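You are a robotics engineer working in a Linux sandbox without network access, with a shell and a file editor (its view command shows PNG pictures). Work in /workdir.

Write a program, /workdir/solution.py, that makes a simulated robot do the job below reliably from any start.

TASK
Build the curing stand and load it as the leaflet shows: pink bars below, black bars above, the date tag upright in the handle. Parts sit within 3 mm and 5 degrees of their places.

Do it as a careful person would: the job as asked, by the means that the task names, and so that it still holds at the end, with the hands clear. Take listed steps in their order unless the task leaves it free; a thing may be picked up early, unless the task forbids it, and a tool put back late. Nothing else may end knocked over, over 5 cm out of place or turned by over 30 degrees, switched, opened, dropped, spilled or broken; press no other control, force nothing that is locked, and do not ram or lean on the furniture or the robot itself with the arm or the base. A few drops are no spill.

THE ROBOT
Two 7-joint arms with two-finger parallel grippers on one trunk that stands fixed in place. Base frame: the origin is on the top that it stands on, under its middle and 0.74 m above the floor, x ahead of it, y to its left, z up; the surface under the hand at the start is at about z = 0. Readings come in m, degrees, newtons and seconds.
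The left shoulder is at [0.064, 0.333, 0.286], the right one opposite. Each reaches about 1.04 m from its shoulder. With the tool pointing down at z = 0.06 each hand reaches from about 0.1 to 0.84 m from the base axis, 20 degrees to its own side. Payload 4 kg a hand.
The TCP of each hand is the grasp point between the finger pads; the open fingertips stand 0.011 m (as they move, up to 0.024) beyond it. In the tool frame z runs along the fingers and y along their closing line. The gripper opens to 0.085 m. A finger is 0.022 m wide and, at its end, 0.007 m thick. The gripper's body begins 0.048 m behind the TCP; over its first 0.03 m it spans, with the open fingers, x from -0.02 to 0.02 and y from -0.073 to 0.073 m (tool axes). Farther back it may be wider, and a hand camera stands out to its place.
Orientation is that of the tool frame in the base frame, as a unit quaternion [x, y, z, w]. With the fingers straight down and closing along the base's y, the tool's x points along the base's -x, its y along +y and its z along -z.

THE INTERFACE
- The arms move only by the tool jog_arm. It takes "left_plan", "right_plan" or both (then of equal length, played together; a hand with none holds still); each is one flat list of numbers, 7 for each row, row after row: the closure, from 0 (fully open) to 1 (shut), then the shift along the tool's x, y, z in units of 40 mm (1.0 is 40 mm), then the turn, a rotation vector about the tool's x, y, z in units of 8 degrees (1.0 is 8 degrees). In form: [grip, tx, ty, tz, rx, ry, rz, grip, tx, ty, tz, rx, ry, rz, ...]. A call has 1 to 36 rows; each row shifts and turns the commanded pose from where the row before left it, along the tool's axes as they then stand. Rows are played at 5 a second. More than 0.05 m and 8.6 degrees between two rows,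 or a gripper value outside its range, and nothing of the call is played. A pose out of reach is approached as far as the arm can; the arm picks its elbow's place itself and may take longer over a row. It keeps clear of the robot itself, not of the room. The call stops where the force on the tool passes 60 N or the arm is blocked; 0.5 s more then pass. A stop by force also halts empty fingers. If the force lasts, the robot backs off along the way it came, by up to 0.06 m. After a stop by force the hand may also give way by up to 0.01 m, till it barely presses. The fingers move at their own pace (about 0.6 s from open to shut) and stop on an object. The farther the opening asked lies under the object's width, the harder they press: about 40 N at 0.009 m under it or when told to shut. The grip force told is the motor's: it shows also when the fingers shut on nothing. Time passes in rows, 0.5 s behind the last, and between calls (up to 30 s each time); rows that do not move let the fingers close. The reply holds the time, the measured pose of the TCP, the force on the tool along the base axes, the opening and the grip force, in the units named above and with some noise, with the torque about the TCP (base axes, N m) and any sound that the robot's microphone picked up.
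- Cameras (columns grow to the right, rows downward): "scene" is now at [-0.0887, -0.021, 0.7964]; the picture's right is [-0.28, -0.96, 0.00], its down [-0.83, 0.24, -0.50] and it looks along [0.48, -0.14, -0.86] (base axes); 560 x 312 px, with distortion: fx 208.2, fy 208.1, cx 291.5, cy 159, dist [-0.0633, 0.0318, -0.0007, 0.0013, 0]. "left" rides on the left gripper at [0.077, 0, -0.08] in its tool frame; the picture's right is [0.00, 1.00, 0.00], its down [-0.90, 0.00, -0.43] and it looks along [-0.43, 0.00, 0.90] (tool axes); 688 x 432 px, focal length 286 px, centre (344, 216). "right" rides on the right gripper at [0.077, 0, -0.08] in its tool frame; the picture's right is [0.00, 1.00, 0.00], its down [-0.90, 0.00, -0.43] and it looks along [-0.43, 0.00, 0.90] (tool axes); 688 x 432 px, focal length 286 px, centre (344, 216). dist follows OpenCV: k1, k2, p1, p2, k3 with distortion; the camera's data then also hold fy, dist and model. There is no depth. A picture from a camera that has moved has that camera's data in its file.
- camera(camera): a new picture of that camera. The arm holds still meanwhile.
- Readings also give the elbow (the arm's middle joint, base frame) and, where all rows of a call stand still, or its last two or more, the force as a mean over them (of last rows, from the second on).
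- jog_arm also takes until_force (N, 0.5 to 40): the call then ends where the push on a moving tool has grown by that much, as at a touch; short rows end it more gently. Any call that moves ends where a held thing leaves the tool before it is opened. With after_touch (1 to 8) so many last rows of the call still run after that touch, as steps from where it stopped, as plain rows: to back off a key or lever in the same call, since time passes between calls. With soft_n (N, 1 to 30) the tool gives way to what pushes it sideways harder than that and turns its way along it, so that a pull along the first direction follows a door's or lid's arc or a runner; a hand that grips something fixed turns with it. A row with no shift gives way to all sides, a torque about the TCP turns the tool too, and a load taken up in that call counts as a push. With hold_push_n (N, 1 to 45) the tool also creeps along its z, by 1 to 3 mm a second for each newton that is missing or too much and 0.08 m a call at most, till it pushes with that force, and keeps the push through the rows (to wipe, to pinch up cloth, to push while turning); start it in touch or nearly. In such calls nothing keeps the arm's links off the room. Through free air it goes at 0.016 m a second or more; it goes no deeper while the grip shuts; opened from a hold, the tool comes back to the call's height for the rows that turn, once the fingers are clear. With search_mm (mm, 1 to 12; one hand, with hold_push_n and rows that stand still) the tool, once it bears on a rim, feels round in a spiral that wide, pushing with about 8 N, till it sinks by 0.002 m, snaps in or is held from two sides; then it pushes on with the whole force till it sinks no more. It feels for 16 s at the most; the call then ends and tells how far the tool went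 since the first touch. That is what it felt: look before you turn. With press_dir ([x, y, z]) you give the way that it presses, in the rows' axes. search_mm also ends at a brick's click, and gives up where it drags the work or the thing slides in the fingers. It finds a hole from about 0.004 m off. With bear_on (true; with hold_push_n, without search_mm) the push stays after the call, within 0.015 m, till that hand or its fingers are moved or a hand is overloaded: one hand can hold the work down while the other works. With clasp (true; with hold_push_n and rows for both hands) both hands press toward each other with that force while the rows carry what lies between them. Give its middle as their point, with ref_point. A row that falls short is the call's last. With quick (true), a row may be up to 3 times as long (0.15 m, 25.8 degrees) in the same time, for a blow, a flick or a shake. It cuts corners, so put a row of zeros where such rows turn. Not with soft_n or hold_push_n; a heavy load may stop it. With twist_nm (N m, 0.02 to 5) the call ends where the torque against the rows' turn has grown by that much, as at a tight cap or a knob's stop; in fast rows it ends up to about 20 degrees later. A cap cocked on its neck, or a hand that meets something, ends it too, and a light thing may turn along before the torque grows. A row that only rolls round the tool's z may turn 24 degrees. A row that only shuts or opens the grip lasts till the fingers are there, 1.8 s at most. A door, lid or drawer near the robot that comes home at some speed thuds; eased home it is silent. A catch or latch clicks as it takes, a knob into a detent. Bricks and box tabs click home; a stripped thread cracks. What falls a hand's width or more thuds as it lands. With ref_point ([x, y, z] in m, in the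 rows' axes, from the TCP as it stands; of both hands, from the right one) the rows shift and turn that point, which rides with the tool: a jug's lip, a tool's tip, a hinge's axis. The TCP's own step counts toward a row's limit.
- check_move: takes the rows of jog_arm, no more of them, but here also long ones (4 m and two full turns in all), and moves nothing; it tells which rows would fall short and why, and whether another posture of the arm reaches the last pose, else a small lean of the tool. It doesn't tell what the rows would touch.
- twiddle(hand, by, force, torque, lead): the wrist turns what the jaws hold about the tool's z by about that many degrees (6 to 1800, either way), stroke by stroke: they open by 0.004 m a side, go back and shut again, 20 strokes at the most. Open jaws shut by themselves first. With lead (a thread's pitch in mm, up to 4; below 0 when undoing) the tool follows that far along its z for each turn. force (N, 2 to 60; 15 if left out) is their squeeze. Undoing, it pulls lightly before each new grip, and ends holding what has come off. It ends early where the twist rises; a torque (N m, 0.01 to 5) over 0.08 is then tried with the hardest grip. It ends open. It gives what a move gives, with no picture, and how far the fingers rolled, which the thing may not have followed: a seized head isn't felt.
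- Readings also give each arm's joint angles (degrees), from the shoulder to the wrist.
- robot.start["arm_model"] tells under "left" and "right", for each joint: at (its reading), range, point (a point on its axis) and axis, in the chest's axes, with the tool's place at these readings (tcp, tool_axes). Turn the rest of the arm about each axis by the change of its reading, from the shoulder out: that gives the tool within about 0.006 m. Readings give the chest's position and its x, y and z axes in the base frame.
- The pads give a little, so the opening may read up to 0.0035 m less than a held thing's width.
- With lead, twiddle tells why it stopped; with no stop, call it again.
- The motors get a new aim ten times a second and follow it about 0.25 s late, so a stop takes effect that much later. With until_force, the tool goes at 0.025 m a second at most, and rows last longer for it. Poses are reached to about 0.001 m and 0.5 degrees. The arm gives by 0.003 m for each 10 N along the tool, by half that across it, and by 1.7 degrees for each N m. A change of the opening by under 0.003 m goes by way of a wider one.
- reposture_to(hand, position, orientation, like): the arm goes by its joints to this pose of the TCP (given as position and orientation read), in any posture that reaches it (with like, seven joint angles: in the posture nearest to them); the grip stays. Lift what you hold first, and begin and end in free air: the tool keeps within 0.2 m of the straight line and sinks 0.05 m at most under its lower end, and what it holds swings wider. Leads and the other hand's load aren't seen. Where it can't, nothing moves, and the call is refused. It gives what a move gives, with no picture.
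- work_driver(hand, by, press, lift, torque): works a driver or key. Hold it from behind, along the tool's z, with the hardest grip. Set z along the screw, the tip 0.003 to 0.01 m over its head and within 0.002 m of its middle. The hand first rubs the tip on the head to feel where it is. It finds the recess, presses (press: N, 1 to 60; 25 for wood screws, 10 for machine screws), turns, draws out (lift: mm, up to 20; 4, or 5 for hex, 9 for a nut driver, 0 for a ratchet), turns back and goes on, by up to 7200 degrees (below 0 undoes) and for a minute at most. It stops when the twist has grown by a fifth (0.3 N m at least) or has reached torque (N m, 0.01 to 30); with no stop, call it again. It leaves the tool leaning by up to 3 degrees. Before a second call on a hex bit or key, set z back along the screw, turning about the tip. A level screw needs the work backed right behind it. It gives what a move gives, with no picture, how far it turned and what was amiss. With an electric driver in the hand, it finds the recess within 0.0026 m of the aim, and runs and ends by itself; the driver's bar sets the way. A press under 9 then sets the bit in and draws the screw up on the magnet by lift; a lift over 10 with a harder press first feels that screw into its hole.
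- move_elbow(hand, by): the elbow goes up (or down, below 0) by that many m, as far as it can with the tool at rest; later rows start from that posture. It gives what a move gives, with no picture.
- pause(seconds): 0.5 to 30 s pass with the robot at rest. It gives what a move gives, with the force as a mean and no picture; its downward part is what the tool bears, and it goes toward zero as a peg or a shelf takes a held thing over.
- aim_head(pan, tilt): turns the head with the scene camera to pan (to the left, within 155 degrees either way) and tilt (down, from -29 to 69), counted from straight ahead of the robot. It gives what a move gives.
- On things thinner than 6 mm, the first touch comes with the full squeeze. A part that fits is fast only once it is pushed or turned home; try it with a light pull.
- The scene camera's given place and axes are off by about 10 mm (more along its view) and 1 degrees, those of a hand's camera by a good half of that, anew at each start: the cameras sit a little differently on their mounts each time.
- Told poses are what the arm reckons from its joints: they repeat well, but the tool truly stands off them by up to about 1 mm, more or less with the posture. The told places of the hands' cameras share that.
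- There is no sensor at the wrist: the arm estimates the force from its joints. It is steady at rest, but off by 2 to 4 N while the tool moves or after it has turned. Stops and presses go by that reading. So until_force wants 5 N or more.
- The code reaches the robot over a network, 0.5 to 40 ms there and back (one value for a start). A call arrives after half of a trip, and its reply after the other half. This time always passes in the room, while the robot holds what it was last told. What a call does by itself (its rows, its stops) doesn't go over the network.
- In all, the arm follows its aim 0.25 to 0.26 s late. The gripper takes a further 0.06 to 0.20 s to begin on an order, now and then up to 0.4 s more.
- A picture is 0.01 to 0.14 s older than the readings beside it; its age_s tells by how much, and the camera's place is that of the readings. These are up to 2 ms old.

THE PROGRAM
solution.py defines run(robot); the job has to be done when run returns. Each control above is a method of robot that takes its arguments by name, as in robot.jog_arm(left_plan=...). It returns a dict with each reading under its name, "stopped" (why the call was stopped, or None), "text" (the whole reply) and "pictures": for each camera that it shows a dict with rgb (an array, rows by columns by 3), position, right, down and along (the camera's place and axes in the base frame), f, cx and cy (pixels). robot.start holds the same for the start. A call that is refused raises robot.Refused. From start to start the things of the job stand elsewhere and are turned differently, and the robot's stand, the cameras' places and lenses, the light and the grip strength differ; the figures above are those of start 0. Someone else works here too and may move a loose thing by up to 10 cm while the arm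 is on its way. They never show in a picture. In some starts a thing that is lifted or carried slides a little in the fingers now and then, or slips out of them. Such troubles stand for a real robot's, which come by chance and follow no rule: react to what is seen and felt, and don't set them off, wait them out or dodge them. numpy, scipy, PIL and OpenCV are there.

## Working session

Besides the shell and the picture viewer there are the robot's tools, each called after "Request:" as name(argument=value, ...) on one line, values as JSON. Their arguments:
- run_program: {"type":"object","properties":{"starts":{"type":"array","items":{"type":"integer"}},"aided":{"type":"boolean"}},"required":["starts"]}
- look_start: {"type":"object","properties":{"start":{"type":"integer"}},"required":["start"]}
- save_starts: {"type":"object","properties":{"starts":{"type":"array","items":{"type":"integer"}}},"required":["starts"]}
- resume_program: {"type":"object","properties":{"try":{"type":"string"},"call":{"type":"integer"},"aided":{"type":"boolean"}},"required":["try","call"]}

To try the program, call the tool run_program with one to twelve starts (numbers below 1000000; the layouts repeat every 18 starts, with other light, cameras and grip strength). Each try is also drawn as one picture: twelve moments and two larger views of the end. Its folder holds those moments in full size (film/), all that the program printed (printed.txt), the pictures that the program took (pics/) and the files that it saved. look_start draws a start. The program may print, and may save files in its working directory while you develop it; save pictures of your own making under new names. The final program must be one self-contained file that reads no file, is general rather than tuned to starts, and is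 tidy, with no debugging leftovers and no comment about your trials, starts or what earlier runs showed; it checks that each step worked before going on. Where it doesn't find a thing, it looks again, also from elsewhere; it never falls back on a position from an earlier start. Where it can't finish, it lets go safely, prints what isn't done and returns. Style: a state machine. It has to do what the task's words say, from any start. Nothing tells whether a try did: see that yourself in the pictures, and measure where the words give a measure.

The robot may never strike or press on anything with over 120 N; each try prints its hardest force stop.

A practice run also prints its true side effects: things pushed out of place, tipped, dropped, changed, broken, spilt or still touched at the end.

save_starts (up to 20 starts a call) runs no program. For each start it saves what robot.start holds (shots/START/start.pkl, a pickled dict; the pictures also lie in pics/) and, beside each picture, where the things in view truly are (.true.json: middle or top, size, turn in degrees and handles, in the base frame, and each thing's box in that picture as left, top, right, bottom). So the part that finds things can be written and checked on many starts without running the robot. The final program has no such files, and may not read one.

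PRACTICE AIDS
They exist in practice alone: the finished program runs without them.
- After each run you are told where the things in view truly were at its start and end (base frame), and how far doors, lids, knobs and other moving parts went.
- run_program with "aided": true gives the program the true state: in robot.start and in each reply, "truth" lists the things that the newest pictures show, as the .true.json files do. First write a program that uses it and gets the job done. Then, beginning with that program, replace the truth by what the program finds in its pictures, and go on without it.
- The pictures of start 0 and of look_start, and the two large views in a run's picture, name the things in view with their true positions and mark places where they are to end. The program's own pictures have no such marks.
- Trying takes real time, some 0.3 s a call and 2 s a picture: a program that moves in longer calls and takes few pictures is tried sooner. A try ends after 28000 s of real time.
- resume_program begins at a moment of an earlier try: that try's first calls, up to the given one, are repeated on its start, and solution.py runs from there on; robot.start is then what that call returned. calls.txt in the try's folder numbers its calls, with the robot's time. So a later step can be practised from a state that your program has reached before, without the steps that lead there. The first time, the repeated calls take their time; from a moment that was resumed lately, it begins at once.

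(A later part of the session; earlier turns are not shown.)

```bash
cd /workdir && wc -l src/*.py && cat src/01_head.py src/02_hand.py src/03_view.py
```

```text
  142 src/01_head.py
   48 src/02_hand.py
  150 src/03_view.py
  188 src/04_fit.py
  350 src/05_parts.py
  229 src/06_arm.py
  125 src/07_plan.py
  356 src/08_job.py
 1588 total
"""Build the soap curing stand and load it in the order of the leaflet.

Pink bars go into the lower deck, then the four posts, the upper deck, the black bars and
last the date tag.  Parts are found and measured by fitting their edges to the pictures.
Lengths are in metres, angles in radians, poses are 4 x 4 matrices in the base frame.
"""
from collections import Counter
from dataclasses import dataclass, field
from enum import Enum, auto
from functools import cached_property, lru_cache
from itertools import product

import cv2
import numpy as np
from numpy.linalg import inv, norm
from scipy.optimize import least_squares
from scipy.spatial.transform import Rotation

DEG = np.pi / 180
UP = np.array([0.0, 0.0, 1.0])

# The kit.  A deck's frame lies in the middle of its top face, with x across and y along it.
DECK_HALF = (0.058, 0.150)
LOWER_TOP, LOWER_THICK, UPPER_THICK = 0.033, 0.024, 0.012
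POCKET_HALF, POCKET_DEPTH = (0.039, 0.0152), 0.006
POCKETS = (-0.095, -0.045, 0.045, 0.095)
HOLE_RADIUS = 0.005
HOLES = tuple(product((0.043, -0.043), (0.135, -0.135)))
HANDLE_HALF, HANDLE_TOP = (0.030, 0.007), 0.040
SLOT_HALF, SLOT_DEPTH = (0.0262, 0.0028), 0.016
BAR_HALF = np.array([0.0375, 0.014, 0.0415])
WAVE_LENGTH, WAVE_HEIGHT = 0.025, 0.0047
POST_RADIUS, POST_BODY, PEG_RADIUS, PEG_LENGTH = 0.009, 0.100, 0.0048, 0.016
TAG_HALF = np.array([0.025, 0.002, 0.0225])

# The board and what is around it, in the site frame: on the table, under the lower deck.
BOARD_MIDDLE, BOARD_HALF, BOARD_TOP = (-0.075, 0.0), (0.150, 0.425), 0.009
POST_RACKS, POST_RACK_HALF, RACK_TOP = ((-0.120, 0.2475), (-0.120, -0.2475)), (0.020, 0.055), 0.027
POST_PITCH = 0.065
TAG_RACK, TAG_RACK_HALF, TAG_RACK_FLOOR = (-0.192, -0.247), (0.012, 0.031), 0.013
TAG_RACK_TOP, CRADLE_TOP = 0.027, 0.021
TABLE_X, TABLE_Y = (-0.48, 0.29), (-0.60, 0.60)
LEAFLET_FOOT, LEAFLET_LEAN, LEAFLET_HALF_WIDTH, LEAFLET_TOP = 0.094, 0.132, 0.211, 0.265
ROBOT_COLUMNS = (((0.0, 0.0), (0.05, 0.05), 0, 0.14), ((-0.08, 0.0), (0.06, 0.06), 0, 1.0),
                 ((0.06, 0.33), (0.05, 0.05), 0, 0.36), ((0.06, -0.33), (0.05, 0.05), 0, 0.36))


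class Setback(Exception):
    """A step did not work out; the state machine looks again and retries."""


# ------------------------------------------------------------------------------- geometry

def make_pose(axes=np.eye(3), origin=(0, 0, 0)):
    pose = np.eye(4)
    pose[:3, :3], pose[:3, 3] = axes, origin
    return pose


def shift(x=0.0, y=0.0, z=0.0):
    return make_pose(origin=(x, y, z))


def turn(x=0.0, y=0.0, z=0.0):
    """The pose that turns by a rotation vector."""
    return make_pose(cv2.Rodrigues(np.array([x, y, z], float))[0])


def nudge(pose, step, axes=np.eye(3)):
    """Shift and turn a pose about its own origin; the six numbers count along `axes`."""
    return make_pose(turn(*(axes @ step[3:]))[:3, :3] @ pose[:3, :3], pose[:3, 3] + axes @ step[:3])


def step_between(start, end):
    """The shift and rotation vector, along the base axes, that lead from one pose to another."""
    rotation = Rotation.from_matrix(end[:3, :3] @ start[:3, :3].T).as_rotvec()
    return np.r_[end[:3, 3] - start[:3, 3], rotation]


def gap(first, second):
    """Distance and angle between two poses."""
    step = step_between(first, second)
    return norm(step[:3]), norm(step[3:])


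def place(pose, points):
    """Points carried by a pose, or by each of a stack of poses."""
    return points @ np.swapaxes(pose[..., :3, :3], -1, -2) + pose[..., None, :3, 3]


def unit(vectors):
    return vectors / np.maximum(norm(vectors, axis=-1, keepdims=True), 1e-12)


def wrap(angle):
    return (angle + np.pi) % (2 * np.pi) - np.pi


def heading(pose):
    """The direction of a pose's x axis, seen from above."""
    return np.arctan2(pose[1, 0], pose[0, 0])


def grid(*axes):
    return np.stack(np.meshgrid(*axes, indexing="ij"), -1).reshape(-1, len(axes))


def span(low, high, step):
    return np.linspace(low, high, int(np.ceil((high - low) / step - 1e-9)) + 1)


def box(low, high):
    """The eight corners of a box."""
    return grid(*zip(low, high))


def slab(middle, half, bottom, top):
    return box((middle[0] - half[0], middle[1] - half[1], bottom),
               (middle[0] + half[0], middle[1] + half[1], top))


def skin(corners, step):
    """Points all over the faces of a solid with eight corners, ordered as `box` gives them."""
    cube = corners.reshape(2, 2, 2, 3)
    counts = [int(np.ceil(norm(np.diff(cube, axis=k), axis=-1).max() / step)) + 1 for k in range(3)]
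    shares = grid(*[np.linspace(0, 1, count) for count in counts])
    shares = shares[((shares == 0) | (shares == 1)).any(1)]
    weights = np.stack([1 - shares, shares], -1)
    return np.einsum("ni,nj,nk,ijkd->nd", weights[:, 0], weights[:, 1], weights[:, 2], cube)


def carry(pose, solids):
    return list(place(pose, solids.reshape(-1, 3)).reshape(-1, 8, 3))


def overlap(points, solids):
    """The share of the points that lie inside one of the boxes."""
    corners = np.array(solids)
    local = (points - corners[:, :1]) @ inv(corners[:, (4, 2, 1)] - corners[:, :1])
    return (np.abs(local - 0.5) < 0.5).all(-1).any(0).mean()


# ------------------------------------------------------------------------------- the hand

FULL_OPENING = 0.085
TOOL_DOWN = turn(x=np.pi)
CAMERA_TILT = 25.5 * DEG
CAMERA_MOUNT = shift(0.077, 0, -0.08) @ turn(y=-CAMERA_TILT) @ turn(z=np.pi / 2)


def tip_reach(opening):
    """How far the fingertips stand beyond the TCP; they swing forward as they close."""
    return np.sqrt(0.0575 ** 2 - (opening / 2 - 0.0057) ** 2) - 0.033


def finger_solids(opening):
    """Pads, knuckles and links of both fingers in the tool frame, eight corners each."""
    tip, inner = tip_reach(opening), opening / 2
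    sections = (
        (0.011, (inner, inner + 0.007, tip), (inner, inner + 0.007, tip - 0.006)),
        (0.011, (inner, inner + 0.012, tip - 0.006), (inner, inner + 0.013, tip - 0.038)),
        (0.014, (inner, inner + 0.014, tip - 0.038), (inner, inner + 0.031, tip - 0.047)),
        (0.014, (inner, inner + 0.031, tip - 0.047), (0.008, 0.069, -0.078)),
        (0.020, (inner, inner + 0.014, tip - 0.043), (0.007, 0.022, -0.082)),
    )
    return [np.array([(x, side * ends[k], ends[2]) for x in (-half, half) for k in (0, 1)
                      for ends in (near, far)])
            for side in (1, -1) for half, near, far in sections]


@lru_cache(maxsize=None)
def hand_points(opening):
    """Points on the fingers, the body, the camera and the wrist, in the tool frame."""
    points = [skin(solid, 0.006 if k % 5 < 3 else 0.011) for k, solid in enumerate(finger_solids(opening))]
    body = (((-0.020, -0.070, -0.096), (0.020, 0.070, -0.078)), ((-0.020, -0.024, -0.080), (0.020, 0.024, -0.049)),
            ((-0.058, -0.024, -0.122), (-0.030, 0.024, -0.081)), ((0.058, -0.020, -0.118), (0.098, 0.020, -0.078)),
            ((0.030, -0.050, -0.170), (0.088, 0.050, -0.124)))
    points += [skin(box(*ends), 0.013) for ends in body]
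    angle, depth = grid(span(0, 2 * np.pi, 0.3), span(0.095, 0.35, 0.015)).T
    radius = np.interp(depth, (0.13, 0.16, 0.25, 0.28), (0.04, 0.047, 0.047, 0.07))
    points.append(np.c_[radius * np.cos(angle), radius * np.sin(angle), -depth])
    return np.vstack(points)


def hand_in_place(tools, opening):
    """The hand's points for tool poses; all but the pads are lowered a little, for safety."""
    points = hand_points(opening)
    return place(tools, points) - 0.004 * (points[:, 2:] < -0.02) * UP


# ------------------------------------------------------------------------------- pictures

def camera_pose(picture):
    axes = np.c_[picture["right"], picture["down"], picture["along"]]
    return make_pose(Rotation.from_matrix(axes).as_matrix(), picture["position"])


class View:
    """One picture, the pose of its camera and the pixels that the fingers leave free."""

    def __init__(self, picture, pose, tool=None, opening=FULL_OPENING):
        self.picture, self.pose, self.tool, self.opening = picture, pose, tool, opening
        self.focal = np.array([picture["f"], picture.get("fy", picture["f"])])
        self.centre = np.array([picture["cx"], picture["cy"]])
        self.distortion = picture.get("dist")
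        self.image = cv2.GaussianBlur(np.asarray(picture["rgb"], np.float32), (0, 0), 0.7)
        self.free = np.zeros(self.image.shape[:2], np.uint8)
        self.free[3:-3, 3:-3] = 1
        if tool is not None:
            for solid in finger_solids(opening):
                self.paint(self.free, place(tool, solid), 0, grow=4)
        self.maps = {}

    def remounted(self, mount):
        return View(self.picture, self.tool @ mount, self.tool, self.opening)

    def project(self, points):
        """Pixels of points in the base frame; those not in front fall outside the picture."""
        local = (points - self.pose[:3, 3]) @ self.pose[:3, :3]
        flat = np.clip(local[..., :2] / np.maximum(local[..., 2:], 1e-4), -4, 4)
        if self.distortion is not None:
            k1, k2, p1, p2, k3 = self.distortion
            x, y = flat[..., 0], flat[..., 1]
            r2 = x * x + y * y
            radial = 1 + r2 * (k1 + r2 * (k2 + r2 * k3))
            flat = np.stack([x * radial + 2 * p1 * x * y + p2 * (r2 + 2 * x * x),
                             y * radial + 2 * p2 * x * y + p1 * (r2 + 2 * y * y)], -1)
        return flat * self.focal + self.centre

    def paint(self, canvas, corners, value, grow=0):
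        """Fill the outline of a convex solid, grown by some pixels."""
        hull = cv2.convexHull(np.round(self.project(corners)).astype(np.int32))
        cv2.fillConvexPoly(canvas, hull, value)
        if grow:
            cv2.polylines(canvas, [hull], True, value, 2 * grow)

    @staticmethod
    def read(canvas, pixels):
        """Values at the nearest pixels; beyond the picture, those of its rim."""
        columns = np.clip(pixels[..., 0] + 0.5, 0, canvas.shape[1] - 1).astype(np.intp)
        rows = np.clip(pixels[..., 1] + 0.5, 0, canvas.shape[0] - 1).astype(np.intp)
        return canvas[rows, columns]

    def profiles(self, pixels, normals, radius, falling):
        """From 0 to 1, how much of an edge there is at each half pixel along the normals."""
        if "slopes" not in self.maps:
            self.maps["slopes"] = [cv2.Sobel(self.image, -1, dx, 1 - dx, scale=0.125) for dx in (1, 0)]
        spots = (pixels[:, None] + np.arange(-2 * radius, 2 * radius + 1)[:, None] / 2 * normals[:, None]).astype(np.float32)
        dx, dy = (cv2.remap(slope, spots, None, cv2.INTER_CUBIC) for slope in self.maps["slopes"])
        nx, ny = normals.T.astype(np.float32)[..., None, None]
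        across, along = dx * nx + dy * ny, dy * nx - dx * ny
        power = np.einsum("nsc,nsc->ns", across, across)
        size = power / np.sqrt(power + np.einsum("nsc,nsc->ns", along, along) + 1e-6)
        if falling:
            size *= across[..., 0] < 0
        size = np.maximum(size - 0.8 * cv2.blur(size, (15, 1), borderType=cv2.BORDER_REPLICATE), 0)
        level = cv2.blur(cv2.remap(self.image[..., 1], spots, None, cv2.INTER_NEAREST), (4 * radius + 1, 1)).mean(1, keepdims=True)
        return size / (size + 0.5 + 0.02 * level)

    def colours(self):
        """Log red/green, log green/blue and log brightness, with the colour cast taken out."""
        if "colours" not in self.maps:
            logs = np.log(cv2.GaussianBlur(self.image, (0, 0), 0.8) + 6)
            chroma = logs[..., :2] - logs[..., 1:]
            lit = (logs[..., 1] > 3.8) & (logs.max(-1) < 5.5)
            samples = chroma[lit & (self.free > 0)][::7]
            grey = np.zeros(2)
            for width in (0.3, 0.15, 0.08):
                weights = np.exp(-0.5 * ((samples - grey) ** 2).sum(1) / width ** 2) + 1e-9
                weights *= 1 + 3 * (samples[:, 0] > 0.3 * samples[:, 1] - 0.04)
                grey = weights @ samples / weights.sum()
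            self.maps["colours"] = np.dstack([chroma - grey, logs.mean(-1)]).astype(np.float32)
        return self.maps["colours"]

    def likeness(self, colour):
        """From 0 to 1, how well each pixel shows a colour; glossy black can look any grey."""
        if colour not in self.maps:
            red, yellow, light = np.moveaxis(self.colours(), -1, 0)
            if colour == "pink":
                level = np.minimum((red - 0.08) / 0.1, (0.55 * red - yellow) / 0.08)
            elif colour == "wood":
                level = np.minimum((yellow - 0.12) / 0.12, (yellow - 0.55 * red) / 0.08)
            elif colour == "pale":
                level = np.maximum(self.likeness("wood"), np.minimum((light - 5.1) / 0.2, (0.12 - red) / 0.06))
            elif colour == "green":
                level = (-red - 0.04) / 0.08
            else:
                darkness = np.median(light) - light
                level = np.maximum(1 - self.likeness("wood") - self.likeness("green"), (darkness - 0.4) / 0.5)
                level = (np.minimum(level, 1) - self.likeness("pink")) * np.clip(0.45 + 0.7 * darkness, 0.45, 1)
            self.maps[colour] = np.clip(level, 0, 1).astype(np.float32)
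        return self.maps[colour]

    def edge_plan(self, points):
        """For a level grid of points: the edges' direction as a doubled angle, and a weight."""
        pixels = self.project(points).astype(np.float32)
        weight = cv2.erode(self.read(self.free, pixels), np.ones((3, 3))).astype(np.float32)
        plan = np.log(cv2.remap(self.image, pixels, None, cv2.INTER_LINEAR) + 20)
        dx, dy = (cv2.Sobel(plan, -1, k, 1 - k, scale=0.125) for k in (0, 1))
        xx, yy, xy = (np.einsum("ijc,ijc->ij", a, b) for a, b in ((dx, dx), (dy, dy), (dx, dy)))
        scale = weight / (xx + yy + 0.05 ** 2)
        return np.dstack([(xx - yy) * scale, 2 * xy * scale, weight])

    def colour_plan(self, points, colour):
        """For a grid of points: how well each shows a colour, and a weight."""
        pixels = self.project(points)
        weight = self.read(self.free, pixels).astype(np.float32)
        return np.dstack([self.read(self.likeness(colour), pixels) * weight, weight])


def find_site(view):
    """The rough site frame from an overview: wooden deck and racks on the green board."""
    cell = 0.005
    xs, ys = span(-0.2, 1.0, cell), span(-0.9, 0.9, cell)
    pixels = view.project(np.c_[grid(xs, ys), np.full(len(xs) * len(ys), 0.02)])
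    wood, green = ((view.read(view.likeness(colour), pixels) * view.read(view.free, pixels)).reshape(len(xs), -1)
                   for colour in ("wood", "green"))
    offsets = span(-0.5, 0.5, cell)
    best = (-np.inf, None)
    for yaw in span(-60 * DEG, 60 * DEG, 2 * DEG):
        local = grid(offsets, offsets) @ turn(z=yaw)[:2, :2]

        def patch(middle, half, grow=0.0):
            inside = (np.abs(local - middle) <= np.add(half, grow)).all(1)
            return inside.reshape(len(offsets), -1).astype(np.float32)

        def contrast(middle, half, rim):
            inside, around = patch(middle, half), patch(middle, half, rim) - patch(middle, half)
            return inside / inside.sum() - around / around.sum()

        wooden = contrast((0, 0), DECK_HALF, 0.02) + sum(0.3 * contrast(rack, POST_RACK_HALF, 0.015)
                                                         for rack in POST_RACKS)
        score = (cv2.filter2D(wood, -1, wooden, borderType=cv2.BORDER_CONSTANT)
                 + cv2.filter2D(green, -1, contrast(BOARD_MIDDLE, BOARD_HALF, 0.04), borderType=cv2.BORDER_CONSTANT))
        row, column = np.unravel_index(score.argmax(), score.shape)
        if score[row, column] > best[0]:
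            best = (score[row, column], shift(xs[row], ys[column]) @ turn(z=yaw))
    return best
```

```bash
cd /workdir && cat src/04_fit.py src/05_parts.py
```

```text
# ------------------------------------------------------------------------------- outlines
# An outline has one row for each edge point: the point and the normals of the two faces there.

def edge(start, end, first, second, step=0.005):
    count = max(2, round(norm(np.subtract(end, start)) / step))
    points = start + (np.arange(count)[:, None] + 0.5) / count * np.subtract(end, start)
    return np.stack(np.broadcast_arrays(points, np.array(first, float), np.array(second, float)), 1)


def rectangle(middle, half, height, face=1, walls=1, step=0.005):
    """The edges round a level face that looks up or down; the walls look outward or inward."""
    edges = []
    for axis, side in product((0, 1), (1, -1)):
        out, along = side * np.eye(3)[axis], np.eye(3)[1 - axis]
        centre = np.r_[middle, height] + half[axis] * out
        edges.append(edge(centre - half[1 - axis] * along, centre + half[1 - axis] * along,
                          face * UP, walls * out, step))
    return np.vstack(edges)


def circle(middle, radius, height, face=1, walls=1, count=14):
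    angles = np.arange(count) * 2 * np.pi / count
    out = np.c_[np.cos(angles), np.sin(angles), 0 * angles]
    return np.stack(np.broadcast_arrays(np.r_[middle, height] + radius * out, face * UP, walls * out), 1)


def uprights(half, bottom, top, step=0.005):
    """The four upright edges of a box."""
    return np.vstack([edge((x * half[0], y * half[1], bottom), (x * half[0], y * half[1], top),
                           (x, 0, 0), (0, y, 0), step) for x, y in product((1, -1), repeat=2)])


def bar_outline():
    x = span(-BAR_HALF[0] + 0.002, BAR_HALF[0] - 0.002, 0.003)
    phase = 2 * np.pi * x / WAVE_LENGTH
    z = BAR_HALF[2] - WAVE_HEIGHT * (1 - np.cos(phase)) / 2
    tops = unit(np.c_[np.pi * WAVE_HEIGHT / WAVE_LENGTH * np.sin(phase), 0 * x, 1 + 0 * x])
    trough = BAR_HALF[2] - WAVE_HEIGHT
    edges = [rectangle((0, 0), BAR_HALF, -BAR_HALF[2], face=-1, step=0.004), uprights(BAR_HALF, -BAR_HALF[2], trough)]
    for side in (1, -1):
        edges.append(np.stack(np.broadcast_arrays(np.c_[x, side * BAR_HALF[1] + 0 * x, z], tops, (0, side, 0)), 1))
        edges.append(edge((side * BAR_HALF[0], -BAR_HALF[1], trough), (side * BAR_HALF[0], BAR_HALF[1], trough),
                          UP, (side, 0, 0), 0.004))
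    return np.vstack(edges)


def tag_outline():
    return np.vstack([rectangle((0, 0), TAG_HALF, face * TAG_HALF[2], face, step=0.002) for face in (1, -1)]
                     + [uprights(TAG_HALF, -TAG_HALF[2], TAG_HALF[2], 0.003)])


def post_outline(eye):
    """The rims and flanks that a post shows to a camera at `eye` in its own frame."""
    toward = unit(eye * (1, 1, 0))
    shoulder, tip = POST_BODY / 2, POST_BODY / 2 + PEG_LENGTH
    edges = [circle((0, 0), POST_RADIUS, face * shoulder, face, count=32) for face in (1, -1)]
    edges += [circle((0, 0), PEG_RADIUS - 0.0012, face * tip, face, count=10) for face in (1, -1)]
    for side, (radius, low, high, step) in product((1, -1), ((POST_RADIUS, -shoulder, shoulder, 0.004),
                                                             (PEG_RADIUS, shoulder, tip - 0.002, 0.002),
                                                             (PEG_RADIUS, 0.002 - tip, -shoulder, 0.002))):
        out = turn(z=side * np.arccos(min(0.9, radius / norm(eye[:2]))))[:3, :3] @ toward
        edges.append(edge(radius * out + low * UP, radius * out + high * UP, toward, out, step))
    outline = np.vstack(edges)
    rays = outline[:, :1] + np.linspace(0.002, 0.04, 12)[:, None] * unit(eye - outline[:, :1])
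    radii = np.select([np.abs(rays[..., 2]) < shoulder, np.abs(rays[..., 2]) < tip], [POST_RADIUS, PEG_RADIUS])
    return outline[(norm(rays[..., :2], axis=-1) > radii - 0.0002).all(1)]


def deck_outline(upper):
    rim = rectangle((0, 0), DECK_HALF, 0)
    edges = [circle(hole, HOLE_RADIUS, 0, walls=-1) for hole in HOLES]
    edges += [rectangle((0, y), POCKET_HALF, 0, walls=-1) for y in POCKETS]
    if upper:
        return np.vstack([rim, *edges, rectangle((0, 0), HANDLE_HALF, HANDLE_TOP, step=0.003),
                          rectangle((0, 0), SLOT_HALF, HANDLE_TOP, walls=-1, step=0.003)])
    beside_cradle = (np.abs(rim[:, 0, :2]) < (0.04, 0.105)).any(1)
    return np.vstack([rim[~beside_cradle], *edges])


def leaflet_outline():
    """The rim of the leaflet's front; its frame lies in the middle of its foot."""
    top, side = np.array([LEAFLET_LEAN, 0, LEAFLET_TOP]), np.array([0, LEAFLET_HALF_WIDTH, 0])
    front = unit(np.cross(top, side))
    return np.vstack([edge(-side, side, front, -unit(top), 0.02), edge(top - side, top + side, front, unit(top), 0.02),
                      edge(side, top + side, front, unit(side)), edge(-side, top - side, front, -unit(side))])


# ------------------------------------------------------------------------------- fitting

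def hidden(eye, points, solids):
    """Which points lie behind one of the boxes, as seen from `eye`."""
    if not len(solids):
        return np.zeros(len(points), bool)
    corners = np.array(solids)
    to_cube = inv(corners[:, (4, 2, 1)] - corners[:, :1])
    start = (eye - corners[:, :1]) @ to_cube
    ray = (points - eye) @ to_cube + 1e-12
    near, far = -start / ray, (1 - start) / ray
    enter, leave = np.minimum(near, far).max(-1), np.maximum(near, far).min(-1)
    return ((enter < leave) & (leave > 0) & (enter < 1 - 0.002 / norm(points - eye, axis=1))).any(0)


def trace(shape, pose, axes, view, solids):
    """The visible edge points' pixels and normals, and how a step of the pose moves them."""
    eye = view.pose[:3, 3]
    own_eye = (eye - pose[:3, 3]) @ pose[:3, :3]
    outline = shape.outline(own_eye)
    facing = np.einsum("nkd,nd->nk", outline[:, 1:], unit(own_eye - outline[:, 0]))
    outline = outline[(facing[:, 0] if shape.bright_top else facing.max(1)) > 0.08]
    points = place(pose, outline[:, 0])
    pixels = view.project(points)
    seen = view.read(view.free, pixels) > 0
    seen[seen] = ~hidden(eye, points[seen], [*solids, *place(pose, shape.screens[:, None]).reshape(-1, 8, 3)])
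    outline, points, pixels = outline[seen], points[seen], pixels[seen]
    across = np.cross(points - eye, np.cross(outline[:, 1], outline[:, 2]) @ pose[:3, :3].T)
    across *= np.sign((across * (outline[:, 2] @ pose[:3, :3].T)).sum(1) + 1e-15)[:, None]
    flat = across @ view.pose[:3, :2]
    depth = (points - eye) @ view.pose[:3, 2]
    slope = across * (view.focal[0] / (depth * norm(flat, axis=1) + 1e-15))[:, None]
    return pixels, unit(flat), np.c_[slope @ axes, np.cross(points - pose[:3, 3], slope) @ axes]


def survey_edges(shape, pose, axes, views, solids, spread):
    """Edge strength on both sides of every edge point in all views, in half pixels."""
    traces = [(view, *trace(shape, pose, axes, view, solids)) for view in views]
    slopes = np.vstack([slope for *_, slope in traces])
    if len(slopes) < 12:
        return None
    radius = int(np.clip(2.5 * np.percentile(norm(slopes * spread, axis=1), 80) + 4, 4, 60))
    return slopes, np.vstack([view.profiles(pixels, normals, radius, shape.bright_top)
                              for view, pixels, normals, _ in traces if len(pixels)])


@dataclass
class Fit:
    pose: np.ndarray
    support: float = 0.0
    count: int = 0
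    sigma: np.ndarray = field(default_factory=lambda: np.ones(6))


SAMPLES = np.r_[np.zeros((1, 6)), np.random.default_rng(0).normal(size=(500, 6))]


def fit(shape, guess, spread, views, solids=(), axes=np.eye(3), scales=(1, 0.45, 0.2)):
    """The pose near a guess at which the outline lies on edges in the views.

    `spread` is the guess's uncertainty: three shifts and three turns, along `axes`.  The best
    of many sampled steps is taken at ever finer scales, then least squares finish the job.
    """
    pose, spread, drift = guess, np.array(spread, float), np.zeros(6)
    for scale in scales:
        edges = survey_edges(shape, pose, axes, views, solids, scale * spread)
        if edges is None:
            return Fit(guess)
        slopes, strength = edges
        width, steps = strength.shape[1], SAMPLES * spread * scale
        strength = cv2.GaussianBlur(strength, (0, 1), width / 28)
        offsets = np.clip(2 * steps.astype(np.float32) @ slopes.T.astype(np.float32) + width / 2, 0, width - 1)
        scores = strength.ravel()[offsets.astype(np.int32) + width * np.arange(len(slopes), dtype=np.int32)].mean(1)
        step = steps[np.argmax(scores * np.exp(-0.008 * (((drift + steps) / spread) ** 2).sum(1)))]
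        pose, drift = nudge(pose, step, axes), drift + step
    for tolerance in (1.5, 0.9, 0.6, 0.5):
        edges = survey_edges(shape, pose, axes, views, solids, np.zeros(6))
        if edges is None:
            return Fit(guess)
        slopes, strength = edges
        offsets, peaks = nearest_peaks(strength, tolerance)
        step = np.zeros(6)
        for _ in range(4):
            weights = peaks / (1 + ((offsets - slopes @ step) / tolerance) ** 2) ** 2
            normal = (slopes.T * weights) @ slopes + np.diag(4 / spread ** 2)
            step = np.linalg.solve(normal, (slopes.T * weights) @ offsets - 4 * drift / spread ** 2)
        pose, drift = nudge(pose, step, axes), drift + step
    support = np.mean(peaks * np.exp(-0.5 * ((offsets - slopes @ step) / 0.8) ** 2))
    return Fit(pose, support, len(slopes), 2 * np.sqrt(np.diag(inv(normal))))


def nearest_peaks(strength, tolerance):
    """Offset in pixels and height of each profile's best peak near its middle."""
    offsets = (np.arange(1, strength.shape[1] - 1) - strength.shape[1] // 2) / 2
    left, middle, right = strength[:, :-2], strength[:, 1:-1], strength[:, 2:]
    heights = middle * ((middle >= left) & (middle > right))
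    best = np.argmax(heights * np.exp(-0.5 * (offsets / (1.5 * tolerance)) ** 2), 1)
    left, middle, right, heights = (values[np.arange(len(best)), best] for values in (left, middle, right, heights))
    return offsets[best] + np.clip(0.25 * (left - right) / np.minimum(left - 2 * middle + right, -1e-6), -0.25, 0.25), heights


# ------------------------------------------------------------------------------- the parts

@dataclass(eq=False)
class Grasp:
    """The tool's pose in a part's frame; `lean` is its angle off the part's upright axis."""
    tool: np.ndarray
    width: float
    lean: float
    cost: float


def grasps(width, spin, reach, leans, cost=0.0, offsets=(0.0,), backs=(0.0,), middle=0.0):
    """Grasps across `width`: the TCP lies on an ellipse, shifted sideways and drawn back."""
    return [Grasp(turn(z=spin) @ shift(reach[0] * np.sin(lean), 0, middle + reach[1] * np.cos(lean)) @ turn(y=lean)
                  @ shift(offset, 0, back) @ TOOL_DOWN, width, abs(lean),
                  cost + 1.5 * min(abs(lean), 0.8) + 25 * abs(offset) + 60 * back)
            for lean in DEG * np.unique([leans, np.negative(leans)]) for back in backs
            for offset in (offsets if abs(lean) < 35 * DEG else (0.0,))]


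@dataclass(eq=False)
class Shape:
    """A kind of part.

    `rests` lists how it can lie about: the half size and the height of the outline that it
    shows from above, and the poses over the ground that have this outline.  `steepest` is the
    greatest lean of a grasp with which it is put into its seat.
    """
    name: str
    colour: str
    outline: object
    solids: np.ndarray
    rests: tuple = ()
    grasps: tuple = ()
    steepest: float = 31 * DEG
    symmetries: tuple = (np.eye(4), turn(z=np.pi))
    bright_top: bool = False

    def __post_init__(self):
        self.grasps = [grasp for grasp in self.grasps
                       if not overlap(place(grasp.tool, hand_points(grasp.width + 0.002)), 1.02 * self.solids)]

    @property
    def screens(self):
        return self.solids[1:] if self.bright_top else self.solids[:0]

    @cached_property
    def points(self):
        return np.vstack([skin(solid, 0.008) for solid in self.solids])

    @cached_property
    def core(self):
        return skin(0.7 * self.solids[0] + 0.3 * self.solids[0].mean(0), 0.012)


def fixed(outline):
    return lambda eye: outline


def lying_flat(half):
    return ((half[0] + half[2]) / 2,) * 2, 2 * half[1], [
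        shift(z=half[1]) @ turn(z=k * np.pi / 2) @ turn(x=np.pi / 2) for k in range(4)]


def bar_shape(colour):
    standing = [shift(z=BAR_HALF[2]), shift(z=BAR_HALF[2]) @ turn(x=np.pi),
                shift(z=BAR_HALF[0]) @ turn(y=np.pi / 2), shift(z=BAR_HALF[0]) @ turn(y=-np.pi / 2)]
    return Shape(
        f"{colour} bar", colour, fixed(bar_outline()), np.array([box(-BAR_HALF, BAR_HALF)]),
        ((BAR_HALF[:2], 2 * BAR_HALF[2] - WAVE_HEIGHT / 2, standing), lying_flat(BAR_HALF)),
        grasps(2 * BAR_HALF[1], 0, (0.028, 0.0345), (0, 15, 30, 45, 60, 90, 120, 135, 180),
               offsets=np.arange(-4, 5) * 0.006, backs=(0, 0.008))
        + grasps(2 * BAR_HALF[0], np.pi / 2, (0.010, 0.025), (0, 15, 30, 180), cost=1.0, backs=(0, 0.004))
        + [grasp for middle in (0.012, 0.0, 0.022, -0.012, 0.031, -0.022, -0.031) for grasp in grasps(
            2 * BAR_HALF[0], np.pi / 2, (0.010, 0), (45, 60, 75, 90, 105, 120, 135),
            cost=1.0 + 20 * abs(middle - 0.012), backs=(0.002,), middle=middle)])


POST_HALF = POST_BODY / 2 + PEG_LENGTH
PINK_BAR, BLACK_BAR = bar_shape("pink"), bar_shape("black")
POST = Shape(
    "post", "wood", post_outline,
    np.array([slab((0, 0), (POST_RADIUS,) * 2, -POST_BODY / 2, POST_BODY / 2),
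              slab((0, 0), (PEG_RADIUS,) * 2, -POST_HALF, POST_HALF)]),
    (((POST_BODY / 2, POST_RADIUS), POST_RADIUS, [shift(z=POST_RADIUS) @ turn(y=np.pi / 2)]),),
    grasps(2 * POST_RADIUS, 0, (0, 0), (0, 10, 20, 30, 40), middle=0.042)
    + grasps(2 * POST_RADIUS, 0, (0, 0), (45, 60, 75, 90), middle=0.025, backs=(0.018, 0.021, 0.024)),
    steepest=91 * DEG,
    symmetries=tuple(turn(x=end) @ turn(z=k * np.pi / 6) for end in (0, np.pi) for k in range(12)))
TAG = Shape(
    "date tag", "pale", fixed(tag_outline()), np.array([box(-TAG_HALF, TAG_HALF)]), (lying_flat(TAG_HALF),),
    grasps(2 * TAG_HALF[1], 0, (0.024, 0), (0, 15, 30, 40, 50, 60), middle=0.0235, backs=(0, 0.004, 0.008)),
    steepest=61 * DEG)
LOWER_DECK = Shape(
    "lower deck", "wood", fixed(deck_outline(False)), np.array([slab((0, 0), DECK_HALF, -LOWER_THICK, 0)]),
    bright_top=True)
UPPER_DECK = Shape(
    "upper deck", "pale", fixed(deck_outline(True)),
    np.array([slab((0, 0), DECK_HALF, -UPPER_THICK, 0), slab((0, 0), HANDLE_HALF, 0, HANDLE_TOP)]),
    ((DECK_HALF, UPPER_THICK, [shift(z=UPPER_THICK)]),),
    grasps(2 * HANDLE_HALF[1], 0, (0.02, 0.0), (0, 15, 30), middle=0.032), bright_top=True)
LEAFLET = Shape(
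    "leaflet", "pale", fixed(leaflet_outline()),
    np.array([box((k / 20 * LEAFLET_LEAN, -LEAFLET_HALF_WIDTH, 0), (0.2, LEAFLET_HALF_WIDTH, (k + 1) / 20 * LEAFLET_TOP))
              for k in range(20)]))


def fixture_solids(site, leaflet):
    """Board, cradle, racks, leaflet and wall, and the robot's own columns."""
    solids = [slab(BOARD_MIDDLE, BOARD_HALF, 0, BOARD_TOP), slab((0, 0), DECK_HALF, 0, LOWER_TOP),
              slab((0, 0), np.add(DECK_HALF, 0.012), 0, CRADLE_TOP), slab(TAG_RACK, TAG_RACK_HALF, 0, TAG_RACK_TOP),
              box((TABLE_X[1], -1, 0), (TABLE_X[1] + 0.3, 1, 1))]
    solids += [slab(rack, POST_RACK_HALF, 0, RACK_TOP) for rack in POST_RACKS]
    return carry(site, np.array(solids)) + carry(leaflet, LEAFLET.solids) + [slab(*column) for column in ROBOT_COLUMNS]


def calibrate(views, site):
    """The camera's mount and the site frame that make all views of the lower deck agree."""
    guess, spread = site @ shift(z=LOWER_TOP), (0.012, 0.012, 0.004, 0.015, 0.015, 0.03)
    scales = (1, 0.6, 0.35, 0.2, 0.1)
    guess = max((fit(LOWER_DECK, guess @ shift(*offset), spread, views[:1], scales=scales)
                 for offset in product((-0.02, 0, 0.02), repeat=2)), key=lambda found: found.support).pose
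    marks = LOWER_DECK.outline(UP)[::5, 0]
    sightings = []
    for view in views:
        found = fit(LOWER_DECK, guess, spread, [view], scales=scales)
        if found.support > 0.65 and found.count > 110:
            pixels = view.project(place(found.pose, marks))
            seen = view.read(view.free, pixels) > 0
            sightings.append((view, marks[seen], pixels[seen]))
    if len(sightings) < 3:
        raise Setback("the lower deck does not show well enough")

    def unpack(x):
        return CAMERA_MOUNT @ nudge(np.eye(4), x[:6]), shift(x[6], x[7]) @ turn(z=x[8])

    def misses(x):
        mount, frame = unpack(x)
        return np.concatenate([100 * x[:6], *[
            (view.project(place(view.pose @ inv(view.tool @ mount) @ frame @ shift(z=LOWER_TOP), points)) - pixels).ravel()
            for view, points, pixels in sightings]])

    result = least_squares(misses, np.r_[np.zeros(6), guess[:2, 3], heading(guess)], x_scale=0.01, loss="soft_l1")
    if np.median(np.abs(result.fun)) > 1.0:
        raise Setback("the views of the lower deck do not agree")
    return unpack(result.x)


def propose(shape, views, ground, low, high):
    """Likely poses of a part between two corners, best first: level outlines of its size and colour."""
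    cell = 0.002
    xs, ys = np.arange(low[0], high[0], cell), np.arange(low[1], high[1], cell)
    floor = np.c_[grid(xs, ys), ground.height(grid(xs, ys), 0.01)].reshape(len(xs), -1, 3)
    proposals = []
    for half, height, poses in shape.rests:
        edges = sum(view.edge_plan(floor + height * UP) for view in views)
        edges = cv2.GaussianBlur(edges, (0, 0), 1.2)[::2, ::2]
        cosine, sine = np.moveaxis(edges[..., :2] / (edges[..., 2:] + 0.15), -1, 0)
        colours = sum(view.colour_plan(floor[::2, ::2] + min(height, 0.025) * UP, shape.colour) for view in views)
        colour = colours[..., 0] / (colours[..., 1] + 0.15)
        reach = int(norm(half) / cell / 2) + 2
        offsets = 2 * cell * np.arange(-reach, reach + 1)
        yaws = np.arange(0, np.pi / (2 if half[0] == half[1] else 1), 0.005 / max(half))
        scores = []
        for yaw in yaws:
            local = (grid(offsets, offsets) @ turn(z=yaw)[:2, :2]).reshape(len(offsets), -1, 2)
            within = np.abs(local) < half
            inside = within.all(-1) / within.all(-1).sum()
            aligned = np.cos(2 * yaw) * cosine + np.sin(2 * yaw) * sine
            outline = 1.0
            for axis, side in product((0, 1), (1, -1)):
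                line = np.exp(-0.5 * ((local[..., axis] - side * half[axis]) / 0.0025) ** 2) * within[..., 1 - axis]
                response = cv2.filter2D(aligned, -1, (1 - 2 * axis) * line / line.sum())
                outline *= (np.maximum(response, 0) + 0.02) ** (0.5 * half[1 - axis] / sum(half))
            waves = np.maximum(cv2.filter2D(aligned, -1, inside), 0) if height > BAR_HALF[2] else 0
            scores.append((outline + 0.7 * waves) * cv2.filter2D(colour, -1, inside))
        best, turns = np.max(scores, 0), np.argmax(scores, 0)
        best *= floor[::2, ::2, 2] < 0.16
        for row, column in zip(*np.nonzero((best == cv2.dilate(best, np.ones((7, 7)))) & (best > 0.02))):
            base = shift(*floor[2 * row, 2 * column]) @ turn(z=yaws[turns[row, column]])
            proposals.append((best[row, column], [base @ pose for pose in poses]))
    return sorted(proposals, key=lambda proposal: -proposal[0])


def visible_share(shape, pose, view, solids):
    points = place(pose, shape.points[::3])
    return np.mean((view.read(view.free, view.project(points)) > 0) & ~hidden(view.pose[:3, 3], points, solids))


def colour_share(shape, pose, views, solids):
    """How much of a part's visible inside has its colour."""
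    points = place(pose, shape.core)
    shares = []
    for view in views:
        pixels = view.project(points)
        seen = (view.read(view.free, pixels) > 0) & ~hidden(view.pose[:3, 3], points, solids)
        shares.append(view.read(view.likeness(shape.colour), pixels[seen]))
    shares = np.concatenate(shares)
    return shares.mean() if len(shares) else 0.0


def facing(views, point, count=6):
    """The nearest of the views that have a point in the picture."""
    views = [view for view in views if view.read(view.free, view.project(point))]
    return sorted(views, key=lambda view: norm(view.pose[:3, 3] - point))[:count]


def measure(shape, guesses, spread, views, solids):
    """The best fit from several guesses, its support lessened where the colour is amiss."""
    views = facing(views, guesses[0][:3, 3])
    if not views:
        return Fit(guesses[0])
    found = max((fit(shape, guess, spread, views, solids) for guess in guesses), key=lambda found: found.support)
    found.support *= min(1.0, colour_share(shape, found.pose, views, solids) / 0.4)
    return found


# ------------------------------------------------------------------------------- the world

SURE, DOUBTFUL = 0.52, 0.40
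ROUGH, CLOSE = (0.005, 0.005, 0.004, 0.06, 0.06, 0.1), (0.003, 0.003, 0.0015, 0.02, 0.02, 0.04)


@dataclass(eq=False)
class Part:
    """A part, where it was last seen, and the seat of the stand that it sits in."""
    shape: Shape
    pose: np.ndarray
    lost: bool = True
    seat: object = None


@dataclass(eq=False)
class Seat:
    """A place for a part, in the frame of a deck; the part sinks `depth` into it."""
    shape: Shape
    host: Part
    offset: np.ndarray
    depth: float

    @property
    def pose(self):
        return self.host.pose @ self.offset

    def miss(self, pose):
        """Distance and angle by which a part at this pose is off the seat."""
        if self.shape is POST:
            return norm(pose[:3, 3] - self.pose[:3, 3]), np.arccos(min(1.0, abs(pose[:3, 2] @ self.pose[:3, 2])))
        return min((gap(pose @ symmetry, self.pose) for symmetry in self.shape.symmetries), key=lambda miss: miss[1])

    def holds(self, pose):
        distance, angle = self.miss(pose)
        return distance < 0.0032 and angle < 3.5 * DEG


class World:
    """What is known of the fixture and the parts."""

    def __init__(self, site, views=()):
        self.site, self.leaflet = site, site @ shift(LEAFLET_FOOT)
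        if views:
            found = max((fit(LEAFLET, self.leaflet @ shift(y=y), (0.004, 0.01, 0.001, 0.003, 0.003, 0.02), views)
                         for y in (0, 0.025, -0.025)), key=lambda found: found.support)
            self.leaflet = found.pose if found.support > 0.3 else self.leaflet
        self.fixtures = fixture_solids(site, self.leaflet)
        self.lower, self.upper = Part(LOWER_DECK, site @ shift(z=LOWER_TOP), False), Part(UPPER_DECK, site)
        self.parts = [self.upper, *[Part(shape, site) for shape in (TAG, *4 * (POST, PINK_BAR, BLACK_BAR))]]
        lower, upper, sunk = self.lower, self.upper, BAR_HALF[2] - POCKET_DEPTH
        self.seats = [
            *[Seat(PINK_BAR, lower, shift(0, y, sunk), POCKET_DEPTH) for y in POCKETS],
            *[Seat(POST, lower, shift(*hole, POST_BODY / 2), PEG_LENGTH) for hole in HOLES],
            Seat(UPPER_DECK, lower, shift(z=POST_BODY + UPPER_THICK), PEG_LENGTH),
            *[Seat(BLACK_BAR, upper, shift(0, y, sunk), POCKET_DEPTH) for y in POCKETS],
            Seat(TAG, upper, shift(z=HANDLE_TOP - SLOT_DEPTH + TAG_HALF[2]), SLOT_DEPTH)]
        self.racks = [
            *[Seat(POST, lower, shift(x, y + side * POST_PITCH / 2, RACK_TOP + POST_BODY / 2 - LOWER_TOP), PEG_LENGTH)
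              for x, y in POST_RACKS for side in (1, -1)],
            Seat(TAG, lower, shift(*TAG_RACK, TAG_RACK_FLOOR + TAG_HALF[2] - LOWER_TOP) @ turn(z=np.pi / 2),
                 TAG_RACK_TOP - TAG_RACK_FLOOR)]
        corners = place(site, box((TABLE_X[0], TABLE_Y[0], 0), (TABLE_X[1], TABLE_Y[1], 0)))
        self.table = corners.min(0), corners.max(0)

    def known(self, without=()):
        return [part for part in self.parts if not part.lost and part not in without]

    def part_solids(self, without=()):
        return [solid for part in self.known(without) for solid in carry(part.pose, part.shape.solids)]

    def solids(self, without=()):
        return self.fixtures + self.part_solids(without)

    def screens(self, part, without=()):
        """The solids that may hide a part's edges."""
        return (self.part_solids if part is self.lower else self.solids)([part, *without])

    def lost(self):
        return [part for part in self.parts if part.lost]

    def empty_seats(self):
        return [seat for seat in self.seats if all(part.seat is not seat for part in self.parts)]

    def settle(self, part, pose):
        """Note where a part was seen, and whether it sits in a seat whose turn has come."""
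        part.pose, part.lost, part.seat = pose, False, None
        seats = [seat for seat in self.empty_seats() if seat.shape is part.shape
                 and (seat.host is self.lower or self.upper.seat)]
        part.seat = next((seat for seat in seats if seat.holds(pose)), None)

    def locate(self, views, around=None, within=0.2):
        """Look for the lost parts: in the racks and seats, then anywhere (or around a point)."""
        low, high = self.table
        if around is not None:
            low, high = np.maximum(low, around - within), np.minimum(high, around + within)
        for shape in (UPPER_DECK, POST, TAG, PINK_BAR, BLACK_BAR):
            wanted = [part for part in self.lost() if part.shape is shape]
            for guesses, spread in self.candidates(shape, views, low, high) if wanted else ():
                solids = self.solids()
                if overlap(place(guesses[0], shape.core), solids) > 0.4:
                    continue
                found = measure(shape, guesses, spread, views, solids)
                if found.support > SURE and found.count > 25 and overlap(place(found.pose, shape.core), solids) < 0.3:
                    part = min(wanted, key=lambda part: norm(part.pose[:3, 3] - found.pose[:3, 3]))
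                    self.settle(part, found.pose)
                    wanted.remove(part)
                if not wanted:
                    break

    def candidates(self, shape, views, low, high):
        for seat in self.racks + self.empty_seats():
            if seat.shape is shape and not seat.host.lost and (seat.host is self.lower or self.upper.seat):
                if shape is not UPPER_DECK or sum(part.shape is POST and bool(part.seat) for part in self.parts) == 4:
                    yield [seat.pose], CLOSE
        plate = [] if self.upper.lost else carry(self.upper.pose, UPPER_DECK.solids[:1])
        for _, guesses in propose(shape, views, Relief(self.fixtures[:2] + plate), low, high)[:24]:
            yield guesses, ROUGH

    def refresh(self, views, parts):
        """Check those of the parts that new pictures show well, and follow the ones that have moved."""
        for part in parts:
            if self.upper.seat and part.seat and part.seat.host is self.lower and part is not self.upper:
                continue
            solids = self.screens(part)
            showing = [view for view in views if norm(part.pose[:3, 3] - view.pose[:3, 3]) < 0.5
                       and visible_share(part.shape, part.pose, view, solids) > 0.6]
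            if showing:
                found = measure(part.shape, [part.pose], CLOSE, showing, solids)
                if found.support < DOUBTFUL:
                    part.lost, part.seat = True, None
                elif found.support > SURE and gap(found.pose, part.pose)[0] > 0.004:
                    self.settle(part, found.pose)
```

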